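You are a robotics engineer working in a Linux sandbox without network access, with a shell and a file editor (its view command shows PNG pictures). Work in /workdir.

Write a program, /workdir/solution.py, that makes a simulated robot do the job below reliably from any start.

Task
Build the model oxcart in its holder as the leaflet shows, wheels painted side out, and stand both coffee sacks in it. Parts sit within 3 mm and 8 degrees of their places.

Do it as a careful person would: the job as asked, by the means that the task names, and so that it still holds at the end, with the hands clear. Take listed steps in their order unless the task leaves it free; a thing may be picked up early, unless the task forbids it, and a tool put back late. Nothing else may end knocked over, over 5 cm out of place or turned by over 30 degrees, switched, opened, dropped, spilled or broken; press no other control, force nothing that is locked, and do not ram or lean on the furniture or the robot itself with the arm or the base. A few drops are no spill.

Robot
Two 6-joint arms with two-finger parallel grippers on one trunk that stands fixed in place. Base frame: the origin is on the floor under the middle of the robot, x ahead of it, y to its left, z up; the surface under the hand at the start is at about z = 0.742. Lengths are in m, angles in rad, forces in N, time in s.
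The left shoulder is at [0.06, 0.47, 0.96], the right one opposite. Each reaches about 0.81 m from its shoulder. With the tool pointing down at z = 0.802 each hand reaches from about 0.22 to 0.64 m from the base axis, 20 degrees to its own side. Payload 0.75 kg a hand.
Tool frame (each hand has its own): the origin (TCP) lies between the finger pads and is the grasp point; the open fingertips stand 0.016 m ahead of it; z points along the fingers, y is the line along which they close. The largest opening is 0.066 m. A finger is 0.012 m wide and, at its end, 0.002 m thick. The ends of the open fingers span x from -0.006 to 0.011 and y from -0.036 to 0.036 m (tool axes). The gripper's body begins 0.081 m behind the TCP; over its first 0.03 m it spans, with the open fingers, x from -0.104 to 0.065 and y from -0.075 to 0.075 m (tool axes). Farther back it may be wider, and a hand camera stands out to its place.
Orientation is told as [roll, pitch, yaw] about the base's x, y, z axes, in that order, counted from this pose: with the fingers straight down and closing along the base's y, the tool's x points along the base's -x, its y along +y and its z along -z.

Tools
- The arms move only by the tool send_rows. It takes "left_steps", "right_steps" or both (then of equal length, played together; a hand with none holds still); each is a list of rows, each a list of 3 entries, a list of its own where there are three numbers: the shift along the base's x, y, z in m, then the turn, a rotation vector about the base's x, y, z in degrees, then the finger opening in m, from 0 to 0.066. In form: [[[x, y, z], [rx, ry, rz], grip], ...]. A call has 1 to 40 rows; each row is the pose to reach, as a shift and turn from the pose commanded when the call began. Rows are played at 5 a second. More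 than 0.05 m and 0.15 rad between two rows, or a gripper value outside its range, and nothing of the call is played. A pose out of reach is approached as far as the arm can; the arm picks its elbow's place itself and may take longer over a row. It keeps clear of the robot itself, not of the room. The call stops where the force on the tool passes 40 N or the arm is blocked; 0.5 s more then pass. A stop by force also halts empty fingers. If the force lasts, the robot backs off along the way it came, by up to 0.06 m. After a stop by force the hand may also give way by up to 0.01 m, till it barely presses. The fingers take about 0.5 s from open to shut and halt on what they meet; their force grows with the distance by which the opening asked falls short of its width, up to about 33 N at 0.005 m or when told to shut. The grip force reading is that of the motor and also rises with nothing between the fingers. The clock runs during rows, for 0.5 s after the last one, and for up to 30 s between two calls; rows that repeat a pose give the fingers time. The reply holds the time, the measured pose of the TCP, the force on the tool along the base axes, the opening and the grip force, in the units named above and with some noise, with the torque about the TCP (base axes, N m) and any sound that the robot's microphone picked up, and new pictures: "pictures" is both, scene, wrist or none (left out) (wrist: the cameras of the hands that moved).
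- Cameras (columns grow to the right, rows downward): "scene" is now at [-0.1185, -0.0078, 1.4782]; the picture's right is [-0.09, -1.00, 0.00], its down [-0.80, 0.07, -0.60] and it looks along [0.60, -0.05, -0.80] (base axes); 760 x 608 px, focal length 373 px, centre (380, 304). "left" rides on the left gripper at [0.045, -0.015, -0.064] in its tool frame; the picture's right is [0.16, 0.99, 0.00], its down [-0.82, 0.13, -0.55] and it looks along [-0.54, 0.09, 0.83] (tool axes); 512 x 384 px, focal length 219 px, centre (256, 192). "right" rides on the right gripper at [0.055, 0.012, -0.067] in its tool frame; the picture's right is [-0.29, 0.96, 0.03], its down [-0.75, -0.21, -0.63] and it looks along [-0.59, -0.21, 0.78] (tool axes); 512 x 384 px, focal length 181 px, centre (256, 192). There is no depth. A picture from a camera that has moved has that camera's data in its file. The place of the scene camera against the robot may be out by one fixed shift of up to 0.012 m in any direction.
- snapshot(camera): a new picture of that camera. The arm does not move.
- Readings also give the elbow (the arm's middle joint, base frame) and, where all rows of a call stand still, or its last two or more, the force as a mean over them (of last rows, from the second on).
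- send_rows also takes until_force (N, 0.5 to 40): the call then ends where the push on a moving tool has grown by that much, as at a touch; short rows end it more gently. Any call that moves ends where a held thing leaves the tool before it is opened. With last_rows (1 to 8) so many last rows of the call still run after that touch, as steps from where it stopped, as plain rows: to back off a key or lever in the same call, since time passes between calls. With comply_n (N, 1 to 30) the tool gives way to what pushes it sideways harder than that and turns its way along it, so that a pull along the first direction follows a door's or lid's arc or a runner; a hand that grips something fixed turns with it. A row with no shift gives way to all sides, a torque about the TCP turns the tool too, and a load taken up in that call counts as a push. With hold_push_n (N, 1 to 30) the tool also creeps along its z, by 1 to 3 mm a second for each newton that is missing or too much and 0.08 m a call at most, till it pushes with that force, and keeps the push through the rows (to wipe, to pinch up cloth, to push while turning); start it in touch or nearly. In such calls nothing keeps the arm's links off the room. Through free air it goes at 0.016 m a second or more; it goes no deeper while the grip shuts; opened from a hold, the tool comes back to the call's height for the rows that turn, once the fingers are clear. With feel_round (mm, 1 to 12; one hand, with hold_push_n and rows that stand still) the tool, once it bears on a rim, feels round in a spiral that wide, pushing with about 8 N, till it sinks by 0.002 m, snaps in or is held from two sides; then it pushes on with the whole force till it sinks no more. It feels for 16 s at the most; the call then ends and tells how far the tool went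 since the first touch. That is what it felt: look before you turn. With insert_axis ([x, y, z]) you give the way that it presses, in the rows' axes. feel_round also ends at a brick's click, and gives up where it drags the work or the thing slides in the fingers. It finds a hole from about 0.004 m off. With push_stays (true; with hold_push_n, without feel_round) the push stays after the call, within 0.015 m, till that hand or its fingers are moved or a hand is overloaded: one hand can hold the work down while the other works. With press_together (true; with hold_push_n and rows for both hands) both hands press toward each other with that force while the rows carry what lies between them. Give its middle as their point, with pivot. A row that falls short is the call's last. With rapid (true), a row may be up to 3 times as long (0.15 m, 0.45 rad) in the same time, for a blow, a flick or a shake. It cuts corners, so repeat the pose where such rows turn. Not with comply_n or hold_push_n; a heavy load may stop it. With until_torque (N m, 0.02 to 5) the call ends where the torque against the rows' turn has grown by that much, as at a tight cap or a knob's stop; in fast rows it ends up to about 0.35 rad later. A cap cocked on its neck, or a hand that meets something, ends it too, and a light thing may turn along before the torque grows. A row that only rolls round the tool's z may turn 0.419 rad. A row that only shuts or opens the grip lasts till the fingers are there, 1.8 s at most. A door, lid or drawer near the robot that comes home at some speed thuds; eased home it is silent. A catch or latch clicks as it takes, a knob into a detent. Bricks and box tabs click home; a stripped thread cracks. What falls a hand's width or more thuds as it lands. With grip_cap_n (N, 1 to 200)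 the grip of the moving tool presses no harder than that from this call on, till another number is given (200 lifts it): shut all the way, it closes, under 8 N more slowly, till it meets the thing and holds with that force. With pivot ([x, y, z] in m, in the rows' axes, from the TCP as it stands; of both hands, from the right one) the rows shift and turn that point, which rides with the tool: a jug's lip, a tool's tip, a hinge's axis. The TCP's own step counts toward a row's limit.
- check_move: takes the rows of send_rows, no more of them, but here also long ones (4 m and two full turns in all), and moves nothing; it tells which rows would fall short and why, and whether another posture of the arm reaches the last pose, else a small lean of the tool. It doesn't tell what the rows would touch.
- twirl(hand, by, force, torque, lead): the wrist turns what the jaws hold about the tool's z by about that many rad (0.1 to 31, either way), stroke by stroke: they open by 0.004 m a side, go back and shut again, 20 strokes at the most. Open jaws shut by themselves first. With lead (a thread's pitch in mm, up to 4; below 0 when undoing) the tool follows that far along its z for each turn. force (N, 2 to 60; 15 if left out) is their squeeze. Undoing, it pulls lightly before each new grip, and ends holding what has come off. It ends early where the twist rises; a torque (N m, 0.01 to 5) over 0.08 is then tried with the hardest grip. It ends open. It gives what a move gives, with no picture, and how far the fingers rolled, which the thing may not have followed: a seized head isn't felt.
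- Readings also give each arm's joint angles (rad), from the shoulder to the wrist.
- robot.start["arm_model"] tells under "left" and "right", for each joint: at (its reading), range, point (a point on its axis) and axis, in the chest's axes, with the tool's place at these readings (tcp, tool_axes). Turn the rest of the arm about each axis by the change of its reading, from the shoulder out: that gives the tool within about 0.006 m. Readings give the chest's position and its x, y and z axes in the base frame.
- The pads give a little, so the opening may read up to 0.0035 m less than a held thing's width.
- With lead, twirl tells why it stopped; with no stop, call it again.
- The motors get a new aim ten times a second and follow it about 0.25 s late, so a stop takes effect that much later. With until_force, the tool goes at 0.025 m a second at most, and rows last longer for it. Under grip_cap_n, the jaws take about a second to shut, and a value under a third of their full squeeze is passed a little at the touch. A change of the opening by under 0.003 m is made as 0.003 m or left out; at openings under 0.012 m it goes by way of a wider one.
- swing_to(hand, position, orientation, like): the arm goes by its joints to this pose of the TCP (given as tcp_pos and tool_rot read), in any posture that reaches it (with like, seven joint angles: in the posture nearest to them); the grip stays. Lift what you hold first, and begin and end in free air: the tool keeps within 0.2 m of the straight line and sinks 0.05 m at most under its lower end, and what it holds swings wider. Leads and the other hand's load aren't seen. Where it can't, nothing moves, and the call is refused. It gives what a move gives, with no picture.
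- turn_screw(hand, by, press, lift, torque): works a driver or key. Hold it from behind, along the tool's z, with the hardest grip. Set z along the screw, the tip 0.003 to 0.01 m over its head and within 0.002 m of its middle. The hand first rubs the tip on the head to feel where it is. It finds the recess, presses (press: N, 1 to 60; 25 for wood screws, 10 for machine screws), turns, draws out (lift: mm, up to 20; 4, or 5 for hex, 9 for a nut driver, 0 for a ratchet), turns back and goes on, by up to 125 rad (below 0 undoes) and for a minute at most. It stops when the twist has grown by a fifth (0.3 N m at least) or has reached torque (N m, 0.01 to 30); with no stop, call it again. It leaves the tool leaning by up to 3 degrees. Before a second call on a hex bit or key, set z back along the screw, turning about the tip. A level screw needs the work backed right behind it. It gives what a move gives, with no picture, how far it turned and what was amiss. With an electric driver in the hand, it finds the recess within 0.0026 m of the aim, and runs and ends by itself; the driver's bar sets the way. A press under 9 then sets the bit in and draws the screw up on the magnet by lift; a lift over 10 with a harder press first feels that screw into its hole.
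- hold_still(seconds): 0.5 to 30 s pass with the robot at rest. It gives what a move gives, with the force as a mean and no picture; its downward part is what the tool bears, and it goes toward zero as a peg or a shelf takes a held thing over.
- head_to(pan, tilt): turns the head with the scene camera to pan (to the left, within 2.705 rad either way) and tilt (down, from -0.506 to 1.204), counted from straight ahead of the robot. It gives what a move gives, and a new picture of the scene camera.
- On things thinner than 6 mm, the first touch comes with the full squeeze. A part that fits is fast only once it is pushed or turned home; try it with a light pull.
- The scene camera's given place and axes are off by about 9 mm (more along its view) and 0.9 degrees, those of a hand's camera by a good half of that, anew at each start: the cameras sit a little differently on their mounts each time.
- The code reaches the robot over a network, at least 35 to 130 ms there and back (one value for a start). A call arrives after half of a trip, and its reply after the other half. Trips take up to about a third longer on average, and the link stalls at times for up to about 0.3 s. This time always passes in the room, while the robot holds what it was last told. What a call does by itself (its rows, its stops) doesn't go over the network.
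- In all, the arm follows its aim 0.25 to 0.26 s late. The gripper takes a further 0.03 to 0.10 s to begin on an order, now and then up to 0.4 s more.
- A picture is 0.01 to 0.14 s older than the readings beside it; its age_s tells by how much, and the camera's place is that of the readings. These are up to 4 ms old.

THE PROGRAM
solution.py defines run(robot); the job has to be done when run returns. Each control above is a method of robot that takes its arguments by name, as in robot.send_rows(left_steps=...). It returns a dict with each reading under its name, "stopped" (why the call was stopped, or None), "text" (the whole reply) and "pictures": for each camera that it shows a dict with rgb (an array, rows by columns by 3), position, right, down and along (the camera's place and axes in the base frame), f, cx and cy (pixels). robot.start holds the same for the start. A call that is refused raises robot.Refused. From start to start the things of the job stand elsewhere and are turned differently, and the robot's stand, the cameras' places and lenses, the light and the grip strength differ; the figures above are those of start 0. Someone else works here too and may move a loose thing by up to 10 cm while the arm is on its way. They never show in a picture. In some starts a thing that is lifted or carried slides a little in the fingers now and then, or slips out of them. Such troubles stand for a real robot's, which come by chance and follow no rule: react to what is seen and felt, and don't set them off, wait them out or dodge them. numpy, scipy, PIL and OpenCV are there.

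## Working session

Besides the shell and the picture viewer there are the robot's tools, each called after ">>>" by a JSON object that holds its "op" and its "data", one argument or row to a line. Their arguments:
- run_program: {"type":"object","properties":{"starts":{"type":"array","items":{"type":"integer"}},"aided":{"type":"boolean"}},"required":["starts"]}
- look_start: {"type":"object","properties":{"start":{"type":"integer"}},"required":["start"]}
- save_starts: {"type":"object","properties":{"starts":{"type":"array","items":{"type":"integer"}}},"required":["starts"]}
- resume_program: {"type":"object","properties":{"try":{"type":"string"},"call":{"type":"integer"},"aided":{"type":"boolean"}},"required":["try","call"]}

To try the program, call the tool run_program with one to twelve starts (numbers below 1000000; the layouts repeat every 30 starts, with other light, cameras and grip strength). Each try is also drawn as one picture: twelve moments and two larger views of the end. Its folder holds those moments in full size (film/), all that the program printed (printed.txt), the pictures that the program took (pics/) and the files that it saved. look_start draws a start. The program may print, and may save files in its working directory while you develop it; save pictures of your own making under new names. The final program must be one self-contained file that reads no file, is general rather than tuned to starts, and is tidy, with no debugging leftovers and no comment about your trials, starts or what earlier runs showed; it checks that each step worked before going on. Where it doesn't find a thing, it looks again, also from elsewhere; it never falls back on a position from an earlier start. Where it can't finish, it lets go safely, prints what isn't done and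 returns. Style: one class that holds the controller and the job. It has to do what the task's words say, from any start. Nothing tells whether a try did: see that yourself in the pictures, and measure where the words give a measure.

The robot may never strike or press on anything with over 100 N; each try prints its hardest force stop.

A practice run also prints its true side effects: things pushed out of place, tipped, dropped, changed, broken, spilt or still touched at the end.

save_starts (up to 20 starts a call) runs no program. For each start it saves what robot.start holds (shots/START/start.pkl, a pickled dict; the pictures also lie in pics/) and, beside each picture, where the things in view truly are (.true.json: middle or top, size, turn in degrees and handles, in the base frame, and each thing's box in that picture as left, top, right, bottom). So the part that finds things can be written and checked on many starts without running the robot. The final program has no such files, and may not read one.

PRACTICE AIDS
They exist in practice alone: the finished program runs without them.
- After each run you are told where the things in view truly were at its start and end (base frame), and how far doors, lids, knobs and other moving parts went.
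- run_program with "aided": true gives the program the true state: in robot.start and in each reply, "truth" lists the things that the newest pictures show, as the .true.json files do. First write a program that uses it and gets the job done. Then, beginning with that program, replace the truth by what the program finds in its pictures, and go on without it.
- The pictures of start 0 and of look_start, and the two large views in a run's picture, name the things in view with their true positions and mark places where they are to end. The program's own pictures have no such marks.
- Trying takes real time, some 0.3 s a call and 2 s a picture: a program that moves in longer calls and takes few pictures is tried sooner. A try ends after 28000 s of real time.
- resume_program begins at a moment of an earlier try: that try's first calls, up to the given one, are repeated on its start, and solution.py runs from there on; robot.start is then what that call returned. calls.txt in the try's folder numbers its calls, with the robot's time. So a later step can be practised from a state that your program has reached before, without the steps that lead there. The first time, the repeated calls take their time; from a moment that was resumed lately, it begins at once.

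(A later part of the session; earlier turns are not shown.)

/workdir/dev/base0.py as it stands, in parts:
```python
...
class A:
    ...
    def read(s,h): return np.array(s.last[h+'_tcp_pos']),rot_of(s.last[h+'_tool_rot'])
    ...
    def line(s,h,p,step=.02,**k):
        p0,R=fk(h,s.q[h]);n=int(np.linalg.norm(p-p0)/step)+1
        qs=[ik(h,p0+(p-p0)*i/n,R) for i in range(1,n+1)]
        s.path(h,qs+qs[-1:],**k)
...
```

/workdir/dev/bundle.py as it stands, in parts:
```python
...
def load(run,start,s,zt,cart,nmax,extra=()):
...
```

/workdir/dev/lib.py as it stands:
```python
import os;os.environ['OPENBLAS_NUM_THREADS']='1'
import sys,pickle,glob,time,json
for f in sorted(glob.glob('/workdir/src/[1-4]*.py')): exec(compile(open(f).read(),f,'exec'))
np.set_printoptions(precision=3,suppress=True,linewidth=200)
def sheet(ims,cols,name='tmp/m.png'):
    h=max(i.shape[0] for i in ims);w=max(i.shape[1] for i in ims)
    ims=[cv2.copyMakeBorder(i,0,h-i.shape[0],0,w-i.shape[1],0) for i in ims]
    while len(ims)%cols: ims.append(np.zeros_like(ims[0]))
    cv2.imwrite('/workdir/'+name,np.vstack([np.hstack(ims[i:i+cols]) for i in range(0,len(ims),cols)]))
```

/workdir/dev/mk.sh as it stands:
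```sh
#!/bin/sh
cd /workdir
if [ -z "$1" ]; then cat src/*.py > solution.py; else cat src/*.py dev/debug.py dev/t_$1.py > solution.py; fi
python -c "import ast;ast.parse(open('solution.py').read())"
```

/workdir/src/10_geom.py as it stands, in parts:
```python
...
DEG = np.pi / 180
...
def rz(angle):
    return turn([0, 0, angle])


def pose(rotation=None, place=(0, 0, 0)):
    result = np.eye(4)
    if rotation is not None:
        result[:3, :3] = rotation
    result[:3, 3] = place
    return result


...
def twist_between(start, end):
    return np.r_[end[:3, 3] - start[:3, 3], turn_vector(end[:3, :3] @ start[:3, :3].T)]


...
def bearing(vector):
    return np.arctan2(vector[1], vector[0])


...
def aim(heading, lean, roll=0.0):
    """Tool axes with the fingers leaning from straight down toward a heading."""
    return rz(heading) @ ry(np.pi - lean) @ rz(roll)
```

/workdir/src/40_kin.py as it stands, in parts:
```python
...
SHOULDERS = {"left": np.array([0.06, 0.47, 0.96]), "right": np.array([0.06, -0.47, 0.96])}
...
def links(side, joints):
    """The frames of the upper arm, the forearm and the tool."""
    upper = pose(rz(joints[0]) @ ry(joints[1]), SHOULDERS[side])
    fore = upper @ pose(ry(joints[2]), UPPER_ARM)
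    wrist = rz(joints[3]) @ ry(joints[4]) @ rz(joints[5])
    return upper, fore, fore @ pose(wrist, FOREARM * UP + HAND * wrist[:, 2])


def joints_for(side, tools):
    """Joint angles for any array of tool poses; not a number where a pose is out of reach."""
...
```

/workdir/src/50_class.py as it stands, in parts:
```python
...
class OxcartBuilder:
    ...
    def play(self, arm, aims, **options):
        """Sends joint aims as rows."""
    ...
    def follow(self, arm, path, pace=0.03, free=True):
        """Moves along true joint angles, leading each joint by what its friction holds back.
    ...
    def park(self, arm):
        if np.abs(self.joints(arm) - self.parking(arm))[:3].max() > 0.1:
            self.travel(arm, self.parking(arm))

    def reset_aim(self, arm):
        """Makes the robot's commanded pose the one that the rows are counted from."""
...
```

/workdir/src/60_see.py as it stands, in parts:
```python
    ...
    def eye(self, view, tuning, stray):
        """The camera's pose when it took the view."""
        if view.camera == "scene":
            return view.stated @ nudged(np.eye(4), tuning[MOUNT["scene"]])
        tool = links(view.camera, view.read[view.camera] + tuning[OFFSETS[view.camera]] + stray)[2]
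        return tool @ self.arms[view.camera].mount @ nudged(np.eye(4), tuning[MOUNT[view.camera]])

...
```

```bash
cd /workdir && cat runs/010_start0/log.txt | cut -c1-220; echo; cat runs/010_start12/log.txt | cut -c1-220 | head -60
```

```text
[13 23s] learn scene 0.87 True [1035.75  543.09  -21.88  827.11   10.86]
[15 31s] learn left 0.89 True [1040.36  546.25  -19.28  830.3    11.92]
[17 34s] learn left 0.93 True [1039.9   548.09  -16.76  830.94    8.81]
[19 38s] learn left 0.93 True [1040.1   547.44  -15.66  830.58    9.46]
[21 42s] learn left 0.9 True [1041.88  546.8   -16.16  830.08   10.88]
[23 48s] learn left 0.91 True [1039.09  545.06  -16.91  831.99   11.97]
[25 52s] learn left 0.84 True [1036.68  543.98  -17.46  831.87   12.46]
[27 55s] learn left 0.0 False [1036.68  543.98  -17.46  831.87   12.46]
[29 58s] learn left 0.0 False [1036.68  543.98  -17.46  831.87   12.46]
[31 62s] learn left 0.82 False [1036.68  543.98  -17.46  831.87   12.46]
[33 66s] learn left 0.87 True [1036.66  544.31  -17.74  831.77   12.05]
[35 69s] learn left 0.83 True [1037.03  544.53  -17.75  831.38   11.83]
[37 73s] learn left 0.87 True [1036.81  544.61  -17.95  831.19   11.9 ]
[40 84s] learn right 0.93 True [1036.8   541.9   -20.69  831.14    6.41]
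[42 86s] learn right 0.92 True [1036.77  542.06  -20.71  830.87    6.96]
[44 91s] learn right 0.96 True [1036.65  540.76  -22.08  830.77    4.49]
[46 94s] learn right 0.95 True [1036.52  540.87  -22.06  830.61    4.84]
[48 99s] learn right 0.95 True [1035.76  542.12  -21.06  830.33    8.39]
[50 103s] learn right 0.91 True [1035.57  542.21  -21.01  830.27    8.6 ]
[52 106s] learn right 0.0 False [1035.57  542.21  -21.01  830.27    8.6 ]
[54 109s] learn right 0.0 False [1035.57  542.21  -21.01  830.27    8.6 ]
[56 113s] learn right 0.91 True [1035.1   542.21  -21.03  830.26    8.75]
[58 116s] learn right 0.94 True [1035.12  542.2   -21.18  830.06    9.04]
[60 118s] learn right 0.87 True [1035.35  542.21  -21.2   830.02    9.09]
[62 122s] learn right 0.96 True [1035.01  542.3   -21.16  829.92    9.17]
[63 128s] learn right 0.96 True [1034.26  542.55  -21.34  829.82   12.4 ]
[63 128s] learn right 0.96 True [1030.16  541.95  -21.55  830.66    9.34]
[63 128s] learn right 0.95 True [1029.77  541.81  -21.59  830.53    8.81]
[63 128s] learn right 0.97 True [1027.14  542.33  -20.75  831.16   17.49]
[63 128s] learn right 0.94 True [1027.07  542.36  -21.03  830.86   16.55]
[63 128s] learn left 0.93 True [1026.29  541.    -19.55  830.77   18.67]
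[63 128s] learn left 0.93 True [1027.17  540.42  -18.72  830.35   20.04]
[63 128s] learn right 0.92 True [1030.36  540.69  -18.7   829.95   20.62]
[63 128s] learn right 0.92 True [1030.31  540.73  -18.76  829.9    20.19]
[63 128s] learn right 0.9 True [1032.31  540.97  -18.89  829.82   19.42]
[63 128s] learn right 0.9 True [1032.55  540.92  -19.02  829.85   18.99]
[63 128s] learn left 0.9 True [1031.96  541.92  -19.91  829.74   14.95]
[63 128s] learn left 0.9 True [1032.06  541.99  -19.96  829.74   14.67]
[63 128s] learn left 0.88 True [1032.75  542.12  -20.02  829.63   14.51]
[63 128s] learn scene 0.87 True [1032.99  542.16  -20.1   829.62   14.11]
[63 128s] learn right 0.88 True [1033.09  542.05  -20.21  829.66   13.73]
[63 128s] learn left 0.87 True [1033.6   542.42  -20.55  829.67   12.81]
[63 128s] learn left 0.87 True [1033.67  542.45  -20.57  829.64   12.79]
[63 128s] learn left 0.84 True [1033.77  542.47  -20.6   829.7    12.64]
[63 128s] learn left 0.83 True [1033.88  542.74  -20.72  829.49   11.77]
[63 128s] learn left 0.81 False [1033.88  542.74  -20.72  829.49   11.77]
[63 128s] learn left 0.0 False [1033.88  542.74  -20.72  829.49   11.77]
[63 128s] learn left 0.0 False [1033.88  542.74  -20.72  829.49   11.77]
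[63 128s] learn right 0.0 False [1033.88  542.74  -20.72  829.49   11.77]
[63 128s] learn right 0.0 False [1033.88  542.74  -20.72  829.49   11.77]
[63 128s] [1033.88  542.74  -20.72  829.49   11.77   -0.33   -0.63    2.08   -0.65   -3.98    4.38   -3.55   -1.     -0.35    0.26   -0.32    7.54    1.41    0.36   14.     -4.14   -0.97   -1.84  -19.17    5.79   -8.93  
  -10.82   -3.31   13.57    6.07   -5.47  -37.5    -9.59  -33.81] 742.54
[65 137s] want [ 10.  25. -26.  -4.  -3.   8.] err [ 3.9  0.5 -2.4  1.8  2.   0.5] [0.41 2.68 0.34]
[66 138s] want [-4. -0.  2. -2. -2. -0.] err [ -3.1   2.5   2.6   3.8 -11.   -4.5] [ 0.65 -0.82 -1.96]
[67 141s] want [  6. -54.  60. -12.   2.  17.] err [-0.7 19.6  0.8  2.3 -0.  -0.7] [ -2.14  -0.19 -13.36]
[68 143s] want [  1. -20.  -1.  -2.   0.   1.] err [ 3.3  6.6  3.8 -6.7  5.   2.3] [-2.01  1.06 -5.86]
[69 146s] want [-11.  35. -46.  13.  -7. -13.] err [ 2.   1.3 -5.6  6.3  6.5  3.2] [0.19 1.58 0.44]
[70 147s] want [-2. -1.  6. -6. -6. -3.] err [ 2.   1.3  3.4 -3.7 -2.5  8.2] [-0.35  1.12 -1.75]
[71 149s] want [-22. -31.  27.  17.  -8. -33.] err [-1.   4.6 -3.5  0.2  1.   0.1] [ 0.19 -0.73 -1.75]
[72 150s] want [ 1. -5.  3. -0. -1. -0.] err [ 3.   0.6  1.5 -4.8 -1.   3.1] [-0.    1.51 -0.62]
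[73 153s] want [18.  5. -9. -8. 12. 22.] err [-1.8 -3.1  6.5  1.4 -3.5 -4.3] [-0.86 -0.75 -0.29]
[74 154s] want [ 2.  3. -6. -1.  3.  4.] err [-1.8 -3.1  6.5  1.4 -3.5 -4.3] [-0.86 -0.75 -0.29]
[75 155s] want [ -2.  15. -29.   7.  11.  -8.] err [-2.1  3.2 -8.1  8.7  5.8 -9.5] [ 0.41 -0.82  0.06]
[76 156s] want [ 2. -3.  8. -9. -6. 10.] err [ 1.9  3.2 -9.1 -2.3  5.8  8.5] [1.09 0.59 1.12]
[77 158s] want [ -4.   5.   7.   0. -12.  -6.] err [-0.1  2.7 -1.9  3.9  4.2  1.4] [-0.58  0.04 -1.69]
[78 159s] want [ 0. -3.  2. -4. -4. -1.] err [ -0.1   2.7   1.1  10.9  -4.8 -12.6] [ 0.03  1.49 -2.49]
[79 161s] want [ -2. -20.  34. -20. -12.  24.] err [ -0.2   0.7   2.9   6.3  -3.9 -10.1] [-0.28  0.85 -1.61]
[80 162s] want [ 0. -1. -3. -6.  4. 10.] err [-0.2  0.7 -6.1 -0.7  7.1 -2.1] [ 0.29 -0.75  1.4 ]
[81 163s] want [  1.   2. -10.   8.   5.  -8.] err [-0.8  2.4  1.9 -0.4 -0.2  4.7] [-0.71 -0.55 -2.3 ]
[82 165s] want [ 1. -2. -2.  0.  0. -5.] err [-0.8  2.4 -0.1 -0.4 -0.2 -4.3] [-0.22 -0.55 -1.51]
[83 166s] want [ -2. -11.  11.   1.  -3.   2.] err [-0.7  5.1 -5.7  2.6 -1.1 -1.8] [ 1.01 -0.09 -1.14]
[84 167s] want [ 1. -5.  6. -3.  1.  2.] err [ -0.7   2.1   8.3 -11.4  -1.1  12.2] [-1.88 -1.65 -3.89]
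[85 169s] want [  8.   8. -26.  11.  11.  -9.] err [ 1.4 -3.2  5.5 -9.2  2.9  9.3] [-1.23 -0.3   0.27]
[86 170s] want [-1.  3. -5.  9. -3. -9.] err [ 1.4 -3.2  2.5  2.8 -0.1  2.3] [-0.24  1.28  1.01]
[87 172s] want [-4. -9.  9. -1. -0. -6.] err [-0.5  4.   0.9  0.9 -1.8 -1.5] [-0.34 -0.06 -2.95]
[88 173s] want [ 0. -4. -1. -1.  2.  1.] err [-0.5  2.  -6.1  3.9  2.2 -6.5] [ 0.83 -0.01  0.64]
[89 174s] want [ 1.  3. -4. -2.  2.  4.] err [-1.4 -3.1  3.7 -3.  -4.3  4.7] [ 0.05 -0.97  1.15]
[90 175s] want [ 1.  3. -4.  3.  4. -5.] err [ 0.6  1.9  0.7  2.   0.7 -4.3] [-0.45  0.56 -1.72]
[91 176s] want [-2.  3.  1. -5. -7.  8.] err [-0.1  3.1 -0.5  5.   2.4 -9.8] [-0.66  0.33 -2.39]
[92 178s] want [ 0. -3.  0. -5. -2. 10.] err [-0.1  3.1  1.5 -7.   0.4  9.2] [-0.6  -0.88 -2.29]
[93 179s] want [  3. -12.  15.   0.  -6.   0.] err [ 1.1  4.7 -5.1  1.6  6.1 -0.4] [-0.15  0.48 -1.73]
[94 180s] want [-1. -5.  5. -2. -6.  0.] err [ 1.1  2.7 -1.1  1.6  1.1 -1.4] [-0.12  0.85 -1.56]
[94 180s] [[ -3.12 -40.   -13.59  -6.42 -10.37   1.28]
 [  3.04  -9.35   1.87  -4.2   -1.64   2.37]]
[97 194s] want [-9. -5. -7.  4. 10. -5.] err [-1.5  4.7 -1.8  2.7  2.5 -2.6] [-0.17 -0.47 -2.34]
[98 196s] want [ 2. -5.  2. -3. -2.  3.] err [-1.5  4.7  0.2  1.7 -6.5  0.4] [ 0.7  -1.36 -2.43]
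[99 198s] want [ 18.  28. -30. -11.  -5.  19.] err [ 1.1  1.5  6.6 -0.1 -5.3  2.5] [-1.16  0.26 -3.08]
[100 199s] want [-1. -2. -7.  0.  5. -2.] err [  1.1   1.5  -5.4 -12.1   1.7   2.5] [ 0.71 -0.29  0.35]
[101 201s] want [ -1.  -3.  36.  35. -26. -30.] err [ -1.9   2.7  -4.8   4.7  10.4 -11.6] [-0.35  0.13 -0.49]
[102 202s] want [  2.  -3.   5.  -5. -10.  12.] err [ -1.9   2.7  -0.8   6.7   8.4 -11.6] [-1.1   0.14 -1.76]
[103 205s] want [  6. -27.   0. -30.  11.  41.] err [-1.  11.   0.9 -5.2  2.2  2.6] [-1.69 -0.93 -7.79]
[104 207s] want [  1. -11.  -1.   5.  -2.  -3.] err [ 1.   4.   0.9 -2.2 -6.8 -1.4] [ 0.35 -0.15 -2.43]
[105 209s] want [-19.   6. -20.   8.  24. -14.] err [ 2.9  3.5 -8.6 -2.   4.1  7.1] [1.13 2.03 0.7 ]
[106 210s] want [-3. -3.  9.  2. -4. -7.] err [ -2.1   0.5   5.4  10.    0.1 -11.9] [-1.14 -0.34 -1.83]
[107 212s] want [  6. -10.  33.   9. -26. -10.] err [ 2.6  2.7 -1.6 -7.4 -1.5  7.7] [ 0.08  0.85 -1.35]
[108 213s] want [-3. -3.  2.  7.  2. -8.] err [ 2.6  2.7 -1.6 -7.4 -1.5  7.7] [ 0.08  0.85 -1.35]
[109 215s] want [-1. -1. -9. -1.  8.  4.] err [-1.4 -0.6  5.6 -9.7 -2.  14.2] [-1.32 -1.96 -2.15]
[110 216s] want [  1.   1.  -6.  10.   2. -14.] err [ 0.6 -2.6 -3.4 -7.7 -1.   7.2] [ 1.11 -0.42  2.64]
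[111 218s] want [  2. -20.  45.  21. -16. -22.] err [-1.4  0.6 -4.6  4.9 -0.5 -4.3] [ 1.52 -0.49  1.73]
[112 219s] want [ 1. -1.  5. -5.  1.  4.] err [-1.4 -1.4  2.4  4.9 -0.5 -4.3] [-0.25 -0.49  0.28]
[113 221s] want [ -4.  29. -51. -19.  21.  19.] err [ -1.2  -2.7   9.4  13.9  -5.4 -16.5] [-1.07  0.03 -0.75]
[114 223s] want [  1.   3.  -9. -14.   5.  17.] err [  0.8  -0.7   0.4 -12.1  -2.4   9.5] [-0.01 -0.87 -0.19]
[115 225s] want [13. -1.  4.  4. -7.  7.] err [-1.3 -1.   2.6  4.  -1.9  7.9] [-0.16 -0.62 -0.01]
[116 226s] want [ 1.  1. -3. -4.  2. -8.] err [  0.7   5.  -11.4  -8.    7.1   7.9] [1.29 0.31 0.22]
[117 227s] want [-12.   3. -12.   4.  12.  -9.] err [ 1.1  0.4  0.  -6.3  2.2  0.8] [-0.6   0.27 -0.79]
[118 228s] want [-1. -0. -0.  6. -2. -1.] err [ 1.1  2.4 -7.  -6.3  6.2  0.8] [0.47 0.61 0.33]
[119 230s] want [ -0.  -9.  26.  15. -16. -11.] err [-0.6  2.5 -2.6  8.3  2.3 -9.2] [ 0.35  0.63 -0.3 ]
[120 231s] want [ 1. -2.  3. -8. -2.  9.] err [-2.6 -1.5  0.4  3.3 -3.7 -5.2] [ 0.84 -1.64  1.3 ]
[121 232s] want [ 1.  1. -5. -7.  9.  9.] err [ 1.7 -0.9  0.4 -7.3 -2.   8.2] [0.02 0.18 0.21]
[122 233s] want [-2.  1. -0.  7.  2. -8.] err [ 1.7  3.1 -2.6 -5.3 -0.   5.2] [ 0.21  0.54 -1.23]
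[123 234s] want [ 0.  4. -7.  2.  2. -0.] err [ -3.1   1.   -3.5  10.3   2.3 -14. ] [ 0.93 -0.77  1.12]
[124 236s] want [  3.  -1.   4. -10.  -2.  14.] err [-3.1  1.  -3.5 -3.7  2.3 10. ] [ 0.6  -2.11  0.35]
[125 237s] want [ -1.  -6.  14.  11.  -5. -21.] err [ -4.2   2.6  -0.    5.9  -1.6 -12.1] [ 0.41 -2.26 -1.16]
[126 238s] want [ 4. -3.  0. -6.  2. 12.] err [ 2.8  2.6  2.  -8.1 -1.6  5.9] [-0.89  0.85 -2.71]
[126 238s] [[ -1.77 -40.   -10.58  13.45  -6.54  -1.7 ]
 [  2.24 -10.77   1.95   3.39  -2.01  -8.77]]

[13 23s] learn scene 0.93 True [1007.52  528.99   89.26  825.89    4.95]
[15 31s] learn left 0.92 True [994.64 513.44 103.38 825.41  16.9 ]
[17 34s] learn left 0.92 True [974.17 507.5  104.81 830.45  15.85]
[19 36s] learn left 0.87 True [972.53 506.96 106.44 831.25  16.17]
[21 39s] learn left 0.88 True [974.2  508.82 106.14 830.74  17.6 ]
[23 46s] learn left 0.91 True [972.6  508.43 106.45 830.74  18.49]
[25 52s] learn left 0.91 True [971.54 507.96 105.96 830.73  18.13]
[27 55s] learn left 0.86 True [970.25 507.64 105.53 830.75  17.64]
[29 58s] learn left 0.0 False [970.25 507.64 105.53 830.75  17.64]
[31 61s] learn left 0.87 True [968.98 507.88 104.78 830.46  16.69]
[33 65s] learn left 0.84 True [969.68 508.19 104.53 830.35  16.48]
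[35 67s] learn left 0.9 True [969.82 508.2  104.49 830.27  16.42]
[37 71s] learn left 0.96 True [969.94 508.13 104.63 830.39  16.28]
[40 82s] learn right 0.92 True [969.49 509.32 106.19 830.34  19.45]
[42 85s] learn right 0.88 True [970.1  509.87 106.91 830.29  20.85]
[44 86s] learn right 0.93 True [970.49 510.15 107.22 830.23  21.6 ]
[46 90s] learn right 0.91 True [970.8  509.58 106.58 830.23  19.95]
[48 96s] learn right 0.92 True [970.93 508.08 105.33 830.81  14.93]
[50 100s] learn right 0.85 True [970.1  507.9  105.18 830.92  14.37]
[52 104s] learn right 0.0 False [970.1  507.9  105.18 830.92  14.37]
[54 107s] learn right 0.0 False [970.1  507.9  105.18 830.92  14.37]
[56 110s] learn right 0.0 False [970.1  507.9  105.18 830.92  14.37]
[58 114s] learn right 0.91 True [969.95 508.02 105.43 831.    14.54]
[60 116s] learn right 0.91 True [970.01 508.16 105.62 830.94  14.8 ]
[62 120s] learn right 0.92 True [969.9  508.14 105.77 831.02  14.45]
[63 126s] learn left 0.96 True [969.69 508.37 105.41 831.02  14.96]
[63 126s] learn right 0.93 True [971.57 508.74 105.56 830.35  13.47]
[63 126s] learn scene 0.93 True [971.62 508.88 105.78 830.4   15.48]
[63 126s] learn left 0.93 True [970.47 508.55 105.8  830.55  15.97]
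[63 126s] learn right 0.92 True [973.27 509.03 105.98 830.33  15.87]
[63 126s] learn right 0.92 True [972.95 509.06 106.03 830.41  15.12]
[63 126s] learn left 0.92 True [972.15 508.99 105.96 830.55  15.15]
[63 126s] learn right 0.91 True [972.46 508.84 105.67 830.54  12.91]
[63 126s] learn right 0.91 True [971.62 508.64 105.56 830.68  12.61]
[63 126s] learn left 0.91 True [970.89 508.07 105.71 831.02  14.1 ]
[63 126s] learn right 0.91 True [971.14 508.08 105.69 830.98  13.55]
[63 126s] learn right 0.91 True [970.64 508.   105.71 831.07  13.53]
[63 126s] learn left 0.9 True [970.88 507.9  105.74 831.09  14.03]
[63 126s] learn left 0.9 True [970.77 507.84 105.77 831.05  14.2 ]
[63 126s] learn left 0.88 True [970.43 507.96 105.56 831.16  14.17]
[63 126s] learn right 0.88 True [970.83 508.04 105.74 831.17  14.08]
[63 126s] learn left 0.87 True [970.51 508.17 105.62 831.11  13.92]
[63 126s] learn left 0.85 True [970.32 508.1  105.66 831.14  13.96]
[63 126s] learn left 0.86 False [970.32 508.1  105.66 831.14  13.96]
[63 126s] learn right 0.85 True [969.69 508.03 105.65 831.18  13.8 ]
[63 126s] learn left 0.85 True [969.88 508.18 105.53 831.17  13.69]
[63 126s] learn left 0.0 False [969.88 508.18 105.53 831.17  13.69]
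[63 126s] learn right 0.0 False [969.88 508.18 105.53 831.17  13.69]
[63 126s] learn right 0.0 False [969.88 508.18 105.53 831.17  13.69]
[63 126s] learn right 0.0 False [969.88 508.18 105.53 831.17  13.69]
[63 126s] [969.88 508.18 105.53 831.17  13.69  -8.32   0.9   17.51  -6.23  -6.77  -8.65  -0.18   4.75 -23.    -5.23   1.41   0.36   0.55   2.09  -3.76  -2.1    0.8   -0.04 -12.85   0.99 -11.03  13.48  -4.88  14.36 -19.16
   4.86  38.51   9.06 -34.69] 749.6
[65 134s] want [ -1.  14. -22.  16.   5. -10.] err [ 0.3 -2.3 -0.7  9.1  2.1 -6.2] [-0.17  0.48  0.96]
[66 136s] want [-0.  2.  1. -9. -2.  6.] err [ 0.3  1.7  2.3 -8.9 -2.9 14.8] [-0.19  0.03 -1.2 ]
[67 138s] want [ 11. -26.  40. -27.  -3.  32.] err [  2.6  13.3  -0.8   9.6   2.9 -10.6] [-1.54  1.62 -7.56]
[68 140s] want [ -3. -13.   1. -10.  -3.  11.] err [ 0.6  5.3  1.2  7.6 -0.1 -1.6] [-1.07  0.8  -3.65]
[69 142s] want [-20. -25.   5.  27.  -2. -49.] err [ 1.3  1.7 -0.2 13.2 -0.  -9.4] [-0.42  1.52 -1.44]
[70 143s] want [ -1.  -2.   0. -13.   0.   9.] err [-0.7  1.7  1.8 -7.8 -4.   8.6] [ 0.07 -0.3  -0.95]
[71 146s] want [ 18.  32. -31. -11.  11.  23.] err [ 1.1 -0.8 -1.2 -7.6  5.3  6.6] [ 0.02 -0.52  0.92]
[72 147s] want [-1.  1.  1.  8. -5. -7.] err [ -0.9   1.2   2.8 -17.6  -4.7  23.6] [ 0.18 -0.91 -0.58]
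```

```bash
cd /workdir && rm -f tmp/servo && cat > dev/t_sysid.py <<'EOF'
def test(b):
    rec=[]
    for arm in b.arms.values():
        b.park(arm); b.reset_aim(arm)
    arm=b.arms['left' if b.robot.start['left_tcp_pos'][0]>.35 else 'right']
    p=np.array([.5,0.02*np.sign(SHOULDERS[arm.side][1]),.95]);T=pose(aim(bearing(p-SHOULDERS[arm.side])*1.2,40*DEG),p);b.follow(arm,[joints_for(arm.side,T)])
    base=arm.aim.copy()
    def go(tag,aims):
        b.play(arm,[base+a*1e-3 for a in aims]); r=b.robot.last
        rec.append((tag,np.array(aims),(arm.read-base)*1000,r[arm.side+'_tcp_pos'],r[arm.side+'_tool_rot'],r[arm.side+'_contact_force'],r['clock']))
    x=np.zeros(6)
    for i in range(60):
        x=x+np.array([1,2.5,1.5,1,1,1])*(1 if (i+10)//20%2==0 else -1)*np.array([1,-1,1,1,-1,1]); go('stair',[x])
    for i in range(4): go('hold',[x]*5)
    for i in range(16):
        x=b.rng.normal(size=6)*6
        go('dither',[x+np.array([5,22,10,5,5,5])*k for k in (1,1,-.85,-.85,.7,.7,-.55,-.55,.4,-.25,0)])
    pickle.dump((arm.side,base,rec),open('sysid.pkl','wb'))
EOF
dev/mk.sh sysid; ls runs/010_start0 | head; head -30 runs/010_start0/calls.txt | cut -c1-200
```

```text
calls.txt
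film
film.png
log.txt
pics
printed.txt
solution.py
survey.pkl
1 3.6 s send_rows
2 4.4 s swing_to
3 9.2 s send_rows
4 10.0 s swing_to
5 10.0 s snapshot
6 15.9 s send_rows
7 16.0 s snapshot
8 17.4 s send_rows
9 17.4 s snapshot
10 21.6 s send_rows
11 21.7 s snapshot
12 23.1 s send_rows
13 23.1 s snapshot
14 31.3 s send_rows
15 31.4 s snapshot
16 33.9 s send_rows
17 34.0 s snapshot
18 38.1 s send_rows
19 38.1 s snapshot
20 41.7 s send_rows
21 41.8 s snapshot
22 47.5 s send_rows
23 47.6 s snapshot
24 51.8 s send_rows
25 51.9 s snapshot
26 55.0 s send_rows
27 55.0 s snapshot
28 58.5 s send_rows
29 58.5 s snapshot
30 61.8 s send_rows
```

>>> {"op": "run_program", "data": {
  "starts": [0,12,3,5],
  "aided": true
}}

```text
start 0: the program ran to its end; ended at 113 s after 85 calls; force stops 0; side effects: none; picture: runs/011_start0/film.png
truly, at the start (base frame, m): painted wheel middle [0.421, 0.247, 0.755], turned -83.0 degrees; axle collar middle [0.341, -0.005, 0.747], turned 93.0 degrees; painted wheel middle [0.375, -0.153, 0.755], turned 58.0 degrees; axle collar middle [0.517, -0.428, 0.747], turned -105.0 degrees; grooved post middle [0.61, 0.362, 0.797], turned 108.0 degrees; grooved post middle [0.626, 0.312, 0.797], turned 110.0 degrees; grooved post middle [0.642, 0.263, 0.797], turned -164.0 degrees; grooved post middle [0.658, 0.214, 0.797], turned 14.0 degrees; linchpin middle [0.37, 0.351, 0.749], turned -84.0 degrees; linchpin middle [0.31, 0.362, 0.749], turned 145.0 degrees; linchpin middle [0.37, 0.03, 0.748], turned -76.0 degrees; side board middle [0.538, -0.175, 0.78], turned 175.0 degrees; side board middle [0.531, -0.257, 0.78], turned 175.0 degrees; end board middle [0.534, -0.216, 0.78], turned 175.0 degrees; end board middle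 [0.528, -0.299, 0.78], turned 175.0 degrees; ox yoke middle [0.366, 0.09, 0.754], turned -174.0 degrees
truly, at the end (base frame, m): painted wheel middle [0.421, 0.247, 0.755], turned -83.0 degrees; axle collar middle [0.341, -0.005, 0.747], turned 93.0 degrees; painted wheel middle [0.375, -0.153, 0.755], turned 58.0 degrees; axle collar middle [0.517, -0.428, 0.747], turned -105.0 degrees; grooved post middle [0.61, 0.362, 0.797], turned 108.0 degrees; grooved post middle [0.626, 0.312, 0.797], turned 110.0 degrees; grooved post middle [0.642, 0.263, 0.797], turned -164.0 degrees; grooved post middle [0.658, 0.214, 0.797], turned 14.0 degrees; linchpin middle [0.37, 0.351, 0.749], turned -84.0 degrees; linchpin middle [0.31, 0.362, 0.749], turned 145.0 degrees; linchpin middle [0.37, 0.03, 0.748], turned -76.0 degrees; side board middle [0.538, -0.175, 0.78], turned 175.0 degrees; side board middle [0.531, -0.257, 0.78], turned 175.0 degrees; end board middle [0.534, -0.216, 0.78], turned 175.0 degrees; end board middle [0.528, -0.299, 0.78], turned 175.0 degrees; ox yoke middle [0.366, 0.09, 0.754], turned -174.0 degrees
calls 85 clock 113 real 82 wait 82 cpu 1

start 12: the program ran to its end; ended at 111 s after 85 calls; force stops 0; side effects: none; picture: runs/011_start12/film.png
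truly, at the start (base frame, m): painted wheel middle [0.357, 0.267, 0.759], turned 72.0 degrees; axle collar middle [0.336, 0.388, 0.752], turned -166.0 degrees; painted wheel middle [0.329, -0.131, 0.759], turned -130.0 degrees; axle collar middle [0.287, 0.172, 0.752], turned -135.0 degrees; grooved post middle [0.539, 0.527, 0.799], turned 88.0 degrees; grooved post middle [0.538, 0.478, 0.799], turned -2.0 degrees; grooved post middle [0.536, 0.429, 0.799], turned 88.0 degrees; grooved post middle [0.534, 0.381, 0.799], turned 88.0 degrees; linchpin middle [0.616, 0.158, 0.754], turned 111.0 degrees; linchpin middle [0.522, 0.262, 0.754], turned -62.0 degrees; linchpin middle [0.686, 0.146, 0.754], turned -61.0 degrees; side board middle [0.521, -0.089, 0.783], turned 4.0 degrees; side board middle [0.526, -0.166, 0.783], turned 4.0 degrees; end board middle [0.524, -0.127, 0.783], turned -176.0 degrees; end board middle [0.529, -0.205, 0.783], turned -176.0 degrees; ox yoke middle [0.293, 0.517, 0.759], turned 69.0 degrees
truly, at the end (base frame, m): painted wheel middle [0.357, 0.267, 0.759], turned 72.0 degrees; axle collar middle [0.336, 0.388, 0.752], turned -166.0 degrees; painted wheel middle [0.329, -0.131, 0.759], turned -130.0 degrees; axle collar middle [0.287, 0.172, 0.752], turned -135.0 degrees; grooved post middle [0.539, 0.527, 0.799], turned 88.0 degrees; grooved post middle [0.538, 0.478, 0.799], turned -2.0 degrees; grooved post middle [0.536, 0.429, 0.799], turned 88.0 degrees; grooved post middle [0.534, 0.381, 0.799], turned 88.0 degrees; linchpin middle [0.616, 0.158, 0.754], turned 111.0 degrees; linchpin middle [0.522, 0.262, 0.754], turned -62.0 degrees; linchpin middle [0.686, 0.146, 0.754], turned -61.0 degrees; side board middle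 [0.521, -0.089, 0.783], turned 4.0 degrees; side board middle [0.526, -0.166, 0.783], turned 4.0 degrees; end board middle [0.524, -0.127, 0.783], turned -176.0 degrees; end board middle [0.529, -0.205, 0.783], turned -176.0 degrees; ox yoke middle [0.293, 0.517, 0.759], turned 69.0 degrees
calls 85 clock 111 real 77 wait 77 cpu 1

start 3: the program ran to its end; ended at 112 s after 85 calls; force stops 0; side effects: none; picture: runs/011_start3/film.png
truly, at the start (base frame, m): painted wheel middle [0.334, 0.049, 0.754], turned 8.0 degrees; axle collar middle [0.497, 0.118, 0.746], turned 115.0 degrees; painted wheel middle [0.433, -0.301, 0.754], turned -174.0 degrees; axle collar middle [0.412, -0.492, 0.746], turned -44.0 degrees; grooved post middle [0.605, 0.317, 0.796], turned 98.0 degrees; grooved post middle [0.612, 0.265, 0.796], turned 98.0 degrees; grooved post middle [0.62, 0.213, 0.796], turned -83.0 degrees; grooved post middle [0.628, 0.161, 0.796], turned 94.0 degrees; linchpin middle [0.463, 0.199, 0.747], turned -23.0 degrees; linchpin middle [0.481, 0.044, 0.747], turned -67.0 degrees; linchpin middle [0.395, -0.163, 0.747], turned -34.0 degrees; side board middle [0.553, -0.211, 0.779], turned -163.0 degrees; side board middle [0.577, -0.291, 0.779], turned -163.0 degrees; end board middle [0.565, -0.251, 0.779], turned -163.0 degrees; end board middle [0.589, -0.332, 0.779], turned -163.0 degrees; ox yoke middle [0.324, 0.228, 0.752], turned -102.0 degrees
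truly, at the end (base frame, m): painted wheel middle [0.334, 0.049, 0.754], turned 8.0 degrees; axle collar middle [0.497, 0.118, 0.746], turned 115.0 degrees; painted wheel middle [0.433, -0.301, 0.754], turned -174.0 degrees; axle collar middle [0.412, -0.492, 0.746], turned -44.0 degrees; grooved post middle [0.605, 0.317, 0.796], turned 98.0 degrees; grooved post middle [0.612, 0.265, 0.796], turned 98.0 degrees; grooved post middle [0.62, 0.213, 0.796], turned -83.0 degrees; grooved post middle [0.628, 0.161, 0.796], turned 94.0 degrees; linchpin middle [0.463, 0.199, 0.747], turned -23.0 degrees; linchpin middle [0.481, 0.044, 0.747], turned -67.0 degrees; linchpin middle [0.395, -0.163, 0.747], turned -34.0 degrees; side board middle [0.553, -0.211, 0.779], turned -163.0 degrees; side board middle [0.577, -0.291, 0.779], turned -163.0 degrees; end board middle [0.565, -0.251, 0.779], turned -163.0 degrees; end board middle [0.589, -0.332, 0.779], turned -163.0 degrees; ox yoke middle [0.324, 0.228, 0.752], turned -102.0 degrees
calls 85 clock 112 real 81 wait 81 cpu 1

start 5: the program ran to its end; ended at 118 s after 85 calls; force stops 0; side effects: none; picture: runs/011_start5/film.png
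truly, at the start (base frame, m): painted wheel middle [0.367, 0.285, 0.746], turned 103.0 degrees; axle collar middle [0.343, 0.406, 0.738], turned -76.0 degrees; painted wheel middle [0.257, -0.001, 0.746], turned 23.0 degrees; axle collar middle [0.519, -0.319, 0.738], turned -168.0 degrees; grooved post middle [0.534, 0.418, 0.785], turned 88.0 degrees; grooved post middle [0.533, 0.369, 0.785], turned 88.0 degrees; grooved post middle [0.531, 0.32, 0.785], turned 88.0 degrees; grooved post middle [0.529, 0.271, 0.785], turned 88.0 degrees; linchpin middle [0.701, 0.315, 0.74], turned -125.0 degrees; linchpin middle [0.536, 0.216, 0.74], turned -82.0 degrees; side board middle [0.453, -0.11, 0.769], turned 2.0 degrees; side board middle [0.456, -0.188, 0.769], turned 2.0 degrees; end board middle [0.454, -0.149, 0.769], turned -179.0 degrees; end board middle [0.457, -0.227, 0.769], turned -178.0 degrees; ox yoke middle [0.302, 0.529, 0.745], turned 46.0 degrees; little coffee sack middle [0.333, -0.363, 0.768], turned -33.0 degrees
truly, at the end (base frame, m): painted wheel middle [0.367, 0.285, 0.746], turned 103.0 degrees; axle collar middle [0.343, 0.406, 0.738], turned -76.0 degrees; painted wheel middle [0.257, -0.001, 0.746], turned 23.0 degrees; axle collar middle [0.519, -0.319, 0.738], turned -168.0 degrees; grooved post middle [0.534, 0.418, 0.785], turned 88.0 degrees; grooved post middle [0.533, 0.369, 0.785], turned 88.0 degrees; grooved post middle [0.531, 0.32, 0.785], turned 88.0 degrees; grooved post middle [0.529, 0.271, 0.785], turned 88.0 degrees; linchpin middle [0.701, 0.315, 0.74], turned -125.0 degrees; linchpin middle [0.536, 0.216, 0.74], turned -82.0 degrees; side board middle [0.453, -0.11, 0.769], turned 2.0 degrees; side board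 middle [0.456, -0.188, 0.769], turned 2.0 degrees; end board middle [0.454, -0.149, 0.769], turned -179.0 degrees; end board middle [0.457, -0.227, 0.769], turned -178.0 degrees; ox yoke middle [0.302, 0.529, 0.745], turned 46.0 degrees; little coffee sack middle [0.333, -0.363, 0.768], turned -33.0 degrees
calls 85 clock 118 real 84 wait 84 cpu 1
```

```bash
cd /workdir && python -c "import matplotlib; print(matplotlib.__version__)"; cat > tmp/si.py <<'EOF'
import pickle,numpy as np,cv2
np.set_printoptions(precision=1,suppress=True,linewidth=200)
ims=[]
for s in (0,12,3,5):
    side,base,rec=pickle.load(open(f'runs/011_start{s}/sysid.pkl','rb'));print(s,side,base.round(2).tolist())
    A=np.array([r[1][-1] for r in rec]);Q=np.array([r[2] for r in rec]);tag=np.array([r[0] for r in rec])
    row=[]
    for j in range(6):
        im=np.full((260,300,3),255,np.uint8);k=[8,3,5,6,6,6][j]
        cv2.line(im,(0,130),(300,130),(200,200,200))
        for D,c in((A,(255,0,0)),(Q,(0,0,255))):
            cv2.polylines(im,[np.c_[np.arange(64)*4.6,130-D[:64,j]*k].astype(np.int32)],False,c)
        row.append(im)
    ims.append(np.hstack(row))
    E=(Q-A)[tag=='dither'];print(' dither mean',E.mean(0),'sd',E.std(0))
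cv2.imwrite('tmp/m.png',np.vstack(ims))
EOF
rm -f tmp/m.png; python tmp/si.py
```

```text
0 left [-0.76, 0.58, 1.24, -0.22, 0.63, 0.32]
 dither mean [-0.2 21.6  8.9  2.2  4.5 -0.6] sd [1.9 2.8 4.2 3.1 1.9 4.9]
12 right [0.76, 0.58, 1.24, 0.22, 0.63, -0.33]
 dither mean [-0.6 21.3  8.2 -2.   4.8 -1.4] sd [1.1 1.8 1.9 3.2 2.3 4.2]
3 right [0.76, 0.58, 1.24, 0.22, 0.63, -0.33]
 dither mean [-0.5 21.6  9.  -0.7  2.  -2.2] sd [1.6 3.1 4.  3.5 3.4 5.3]
5 left [-0.76, 0.58, 1.24, -0.22, 0.63, 0.33]
 dither mean [-0.1 21.5  8.2  0.8  1.8 -0.5] sd [1.8 2.8 3.5 3.2 3.3 4.2]Traceback (most recent call last):
  File "<string>", line 1, in <module>
    import matplotlib; print(matplotlib.__version__)
    ^^^^^^^^^^^^^^^^^
ModuleNotFoundError: No module named 'matplotlib'
```

View /workdir/tmp/m.png

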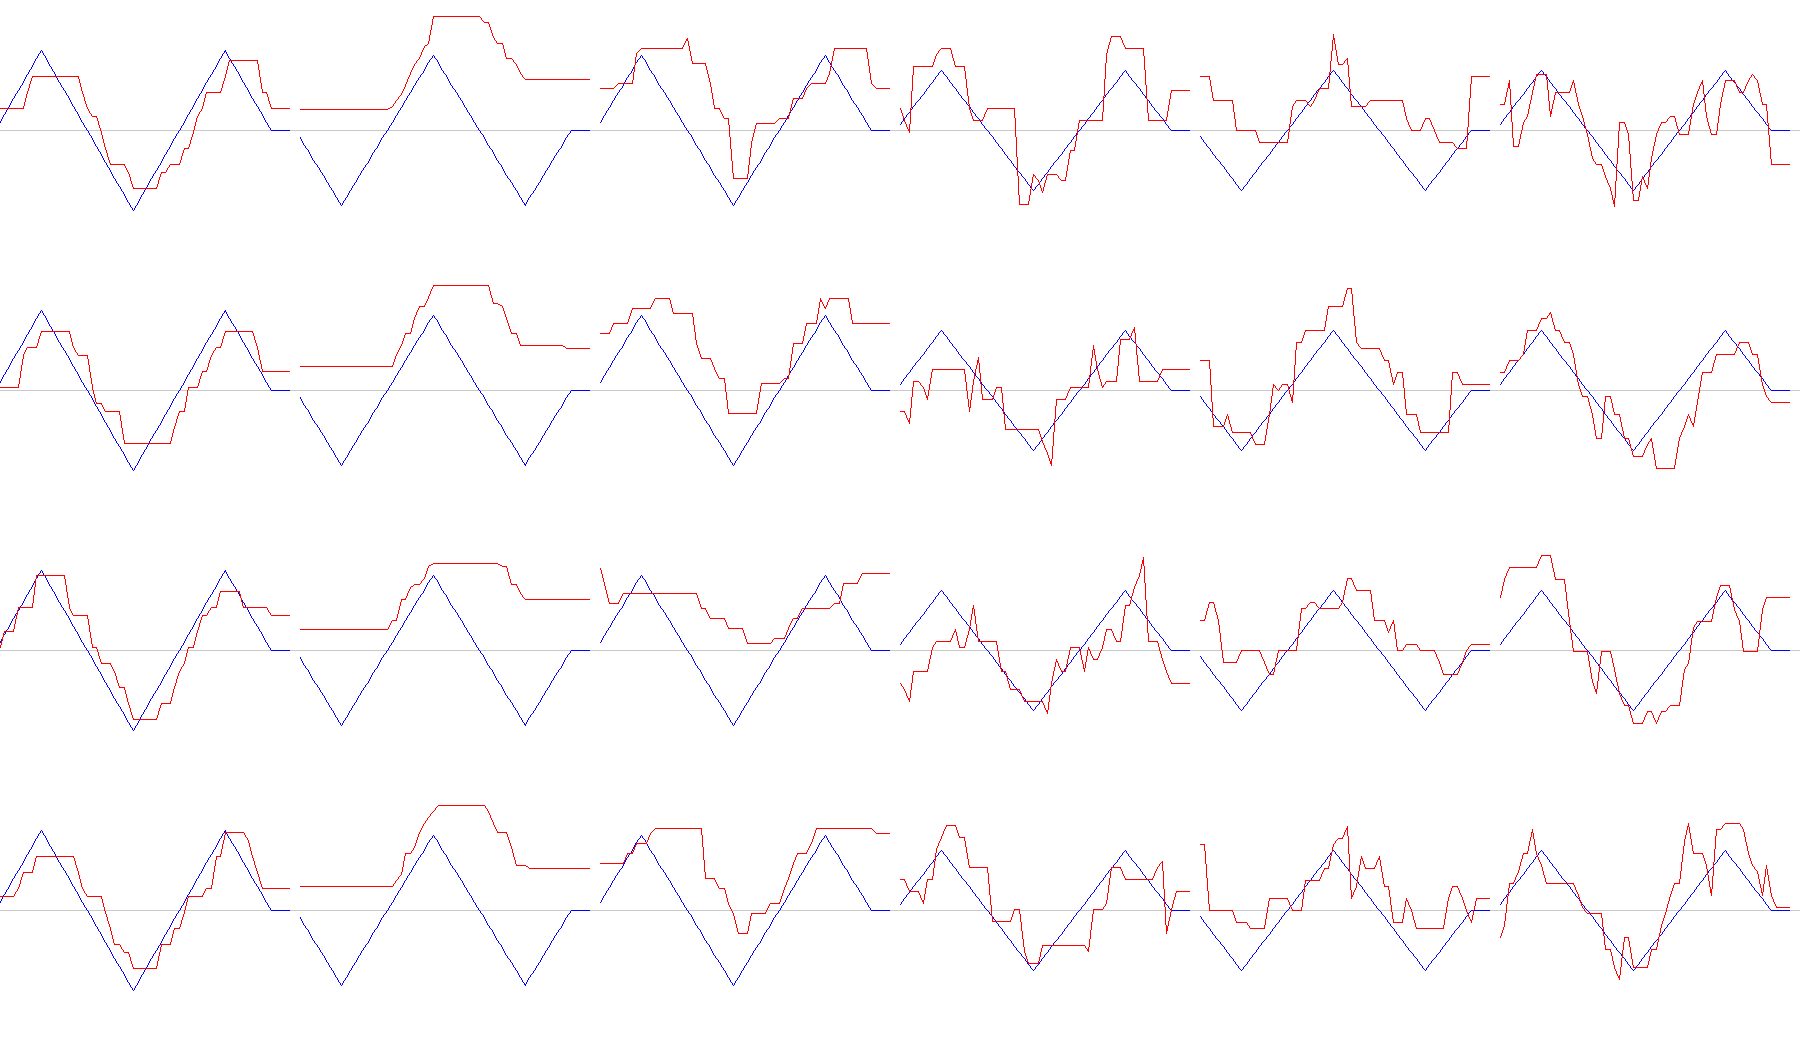

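```bash
cd /workdir && python - <<'EOF'
s=open('dev/t_sysid.py').read()
i=s.index("    for i in range(60)");j=s.index("    pickle.dump")
s=s[:i]+'''    e=np.eye(6)[0]
    for tag,size,n in (('a',.02,1),('b',.4,1),('c',3,1),('d',20,1),('e',3,6)):
        for i in range(24):
            y=e*size*((i+1)%2);go(tag,list(np.linspace(x,y,n+1)[1:]));x=y
    for i in range(24):
        y=e*3*((i+1)%2);go('f',[y]*5);x=y
'''+s[j:]
open('dev/t_sysid.py','w').write(s)
EOF
dev/mk.sh sysid
```

```text
(no output)
```

>>> {"op": "run_program", "data": {
  "starts": [0],
  "aided": true
}}

```text
start 0: the program ran to its end; ended at 171 s after 149 calls; force stops 0; side effects: none; picture: runs/012_start0/film.png
truly, at the start (base frame, m): painted wheel middle [0.421, 0.247, 0.755], turned -83.0 degrees; axle collar middle [0.341, -0.005, 0.747], turned 93.0 degrees; painted wheel middle [0.375, -0.153, 0.755], turned 58.0 degrees; axle collar middle [0.517, -0.428, 0.747], turned -105.0 degrees; grooved post middle [0.61, 0.362, 0.797], turned 108.0 degrees; grooved post middle [0.626, 0.312, 0.797], turned 110.0 degrees; grooved post middle [0.642, 0.263, 0.797], turned -164.0 degrees; grooved post middle [0.658, 0.214, 0.797], turned 14.0 degrees; linchpin middle [0.37, 0.351, 0.749], turned -84.0 degrees; linchpin middle [0.31, 0.362, 0.749], turned 145.0 degrees; linchpin middle [0.37, 0.03, 0.748], turned -76.0 degrees; side board middle [0.538, -0.175, 0.78], turned 175.0 degrees; side board middle [0.531, -0.257, 0.78], turned 175.0 degrees; end board middle [0.534, -0.216, 0.78], turned 175.0 degrees; end board middle [0.528, -0.299, 0.78], turned 175.0 degrees; ox yoke middle [0.366, 0.09, 0.754], turned -174.0 degrees
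truly, at the end (base frame, m): painted wheel middle [0.421, 0.247, 0.755], turned -83.0 degrees; axle collar middle [0.341, -0.005, 0.747], turned 93.0 degrees; painted wheel middle [0.375, -0.153, 0.755], turned 58.0 degrees; axle collar middle [0.517, -0.428, 0.747], turned -105.0 degrees; grooved post middle [0.61, 0.362, 0.797], turned 108.0 degrees; grooved post middle [0.626, 0.312, 0.797], turned 110.0 degrees; grooved post middle [0.642, 0.263, 0.797], turned -164.0 degrees; grooved post middle [0.658, 0.214, 0.797], turned 14.0 degrees; linchpin middle [0.37, 0.351, 0.749], turned -84.0 degrees; linchpin middle [0.31, 0.362, 0.749], turned 145.0 degrees; linchpin middle [0.37, 0.03, 0.748], turned -76.0 degrees; side board middle [0.538, -0.175, 0.78], turned 175.0 degrees; side board middle [0.531, -0.257, 0.78], turned 175.0 degrees; end board middle [0.534, -0.216, 0.78], turned 175.0 degrees; end board middle [0.528, -0.299, 0.78], turned 175.0 degrees; ox yoke middle [0.366, 0.09, 0.754], turned -174.0 degrees
calls 149 clock 171 real 109 wait 109 cpu 1
```

```bash
cd /workdir && cat > tmp/si2.py <<'EOF'
exec(open('dev/lib.py').read())
np.set_printoptions(precision=1,suppress=True,linewidth=200)
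for run in ('012_start0','011_start0','011_start12','011_start3','011_start5'):
    side,base,rec=pickle.load(open(f'runs/{run}/sysid.pkl','rb'))
    A=np.array([r[1][-1] for r in rec]);Q=np.array([r[2] for r in rec]);tag=np.array([r[0] for r in rec])
    E=np.array([twist_between(links(side,base+a/1000)[2],links(side,base+q/1000)[2]).reshape(2,3)@rz(base[0]) for a,q in zip(A,Q)]).reshape(-1,6)*1000
    E[:,:3]=np.array([(np.array(r[3])-links(side,base+a/1000)[2][:3,3])@rz(base[0]) for r,a in zip(rec,A)])*1000
    for t in dict.fromkeys(tag):
        if t in('stair','hold'): continue
        e=E[tag==t];print(run,t,'sd',e.std(0),'dsd',(e[2:]-e[:-2]).std(0))
        if run[2]=='2': print('   roll',(Q[tag==t,5]).round().astype(int),'\n   y',e[:,1]);print('   F sd',np.array([r[5] for r in rec])[tag==t].std(0))
EOF
python tmp/si2.py
```

```text
012_start0 a sd [0. 0. 0. 0. 0. 0.] dsd [0. 0. 0. 0. 0. 0.]
   roll [-5 -5 -5 -5 -5 -5 -5 -5 -5 -5 -5 -5 -5 -5 -5 -5 -5 -5 -5 -5 -5 -5 -5 -5] 
   y [2.1 2.2 2.1 2.2 2.1 2.2 2.1 2.2 2.1 2.2 2.1 2.2 2.1 2.2 2.1 2.2 2.1 2.2 2.1 2.2 2.1 2.2 2.1 2.2]
   F sd [0.5 0.5 0.6]
012_start0 b sd [0.4 0.2 0.4 0.4 2.4 0.4] dsd [0.2 0.1 0.2 0.6 0.9 0.4]
   roll [-5 -5 -5 -3 -3 -3 -3 -3 -1 -1 -1 -1 -1 -1 -1 -1 -1 -1 -1 -1 -1 -1 -1 -1] 
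   y [1.9 2.  1.8 2.1 1.8 2.4 2.2 2.4 2.  2.2 1.9 2.2 1.9 2.2 1.9 2.2 1.9 2.2 1.9 2.2 1.9 2.2 1.9 2.2]
   F sd [1.3 1.3 0.5]
012_start0 c sd [0.1 1.  0.  0.5 0.6 1.8] dsd [0.1 0.1 0.  0.7 0.5 1. ]
   roll [-1 -1  2  2  2  0  0  0  2  0  0  0  0  0  0  0  2  0  0  0  0  0  0  0] 
   y [ 0.3  2.2  0.2  2.   0.2  2.  -0.1  1.8 -0.1  1.8 -0.1  1.8 -0.1  1.8 -0.1  1.8 -0.1  1.8 -0.1  1.8 -0.1  1.8 -0.1  1.8]
   F sd [1.  1.  0.5]
012_start0 d sd [0.2 1.4 0.8 2.1 1.8 3. ] dsd [0.4 0.7 0.7 3.  2.8 2.2]
   roll [-5  0  4 -8 -1 -1 -1 -7  4 -5 -1  4 -1 -1  7 -5  6  4  4  6  4  6  4  0] 
   y [-2.4  1.3 -1.7 -0.2 -1.8  0.6 -1.1  0.8 -1.2  1.6 -1.3  1.6 -0.9  1.3 -0.9  1.1  1.   1.7  0.4  2.3 -0.6  1.9 -1.5  1.5]
   F sd [1.8 1.6 0.8]
012_start0 e sd [0.1 1.  0.2 0.6 0.8 2.1] dsd [0.1 0.1 0.3 0.7 0.8 1.3]
   roll [6 4 6 2 6 2 6 6 6 2 6 2 2 4 2 4 2 2 2 2 2 2 2 6] 
   y [-0.9  1.  -1.   1.1 -1.   1.1 -1.   0.9 -1.   1.1 -1.   1.2 -0.7  1.2 -0.7  1.2 -0.7  1.2 -0.7  1.2 -0.7  1.2 -1.   0.7]
   F sd [1.1 1.2 0.7]
012_start0 f sd [0.  1.  0.  0.4 0.1 1.5] dsd [0.  0.  0.  0.3 0.1 0.5]
   roll [7 4 4 4 4 4 4 4 4 4 4 4 4 4 4 4 4 4 4 6 4 6 4 6] 
   y [-1.5  0.6 -1.3  0.6 -1.3  0.6 -1.3  0.6 -1.3  0.7 -1.2  0.7 -1.2  0.7 -1.2  0.7 -1.2  0.7 -1.2  0.7 -1.2  0.7 -1.2  0.7]
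   F sd [0.6 0.6 0.5]
011_start0 dither sd [0.9 1.  2.1 2.  4.6 3.2] dsd [1.4 1.4 3.  3.2 6.9 4. ]
011_start12 dither sd [0.3 0.5 0.9 1.3 1.7 2.6] dsd [0.5 0.8 1.4 2.  2.  3.9]
011_start3 dither sd [1.  0.9 1.8 1.7 4.6 2.3] dsd [1.6 1.2 3.5 2.  8.2 3.7]
011_start5 dither sd [0.6 1.2 1.  2.  2.5 3.1] dsd [0.7 1.8 1.5 2.9 3.  4.2]
```

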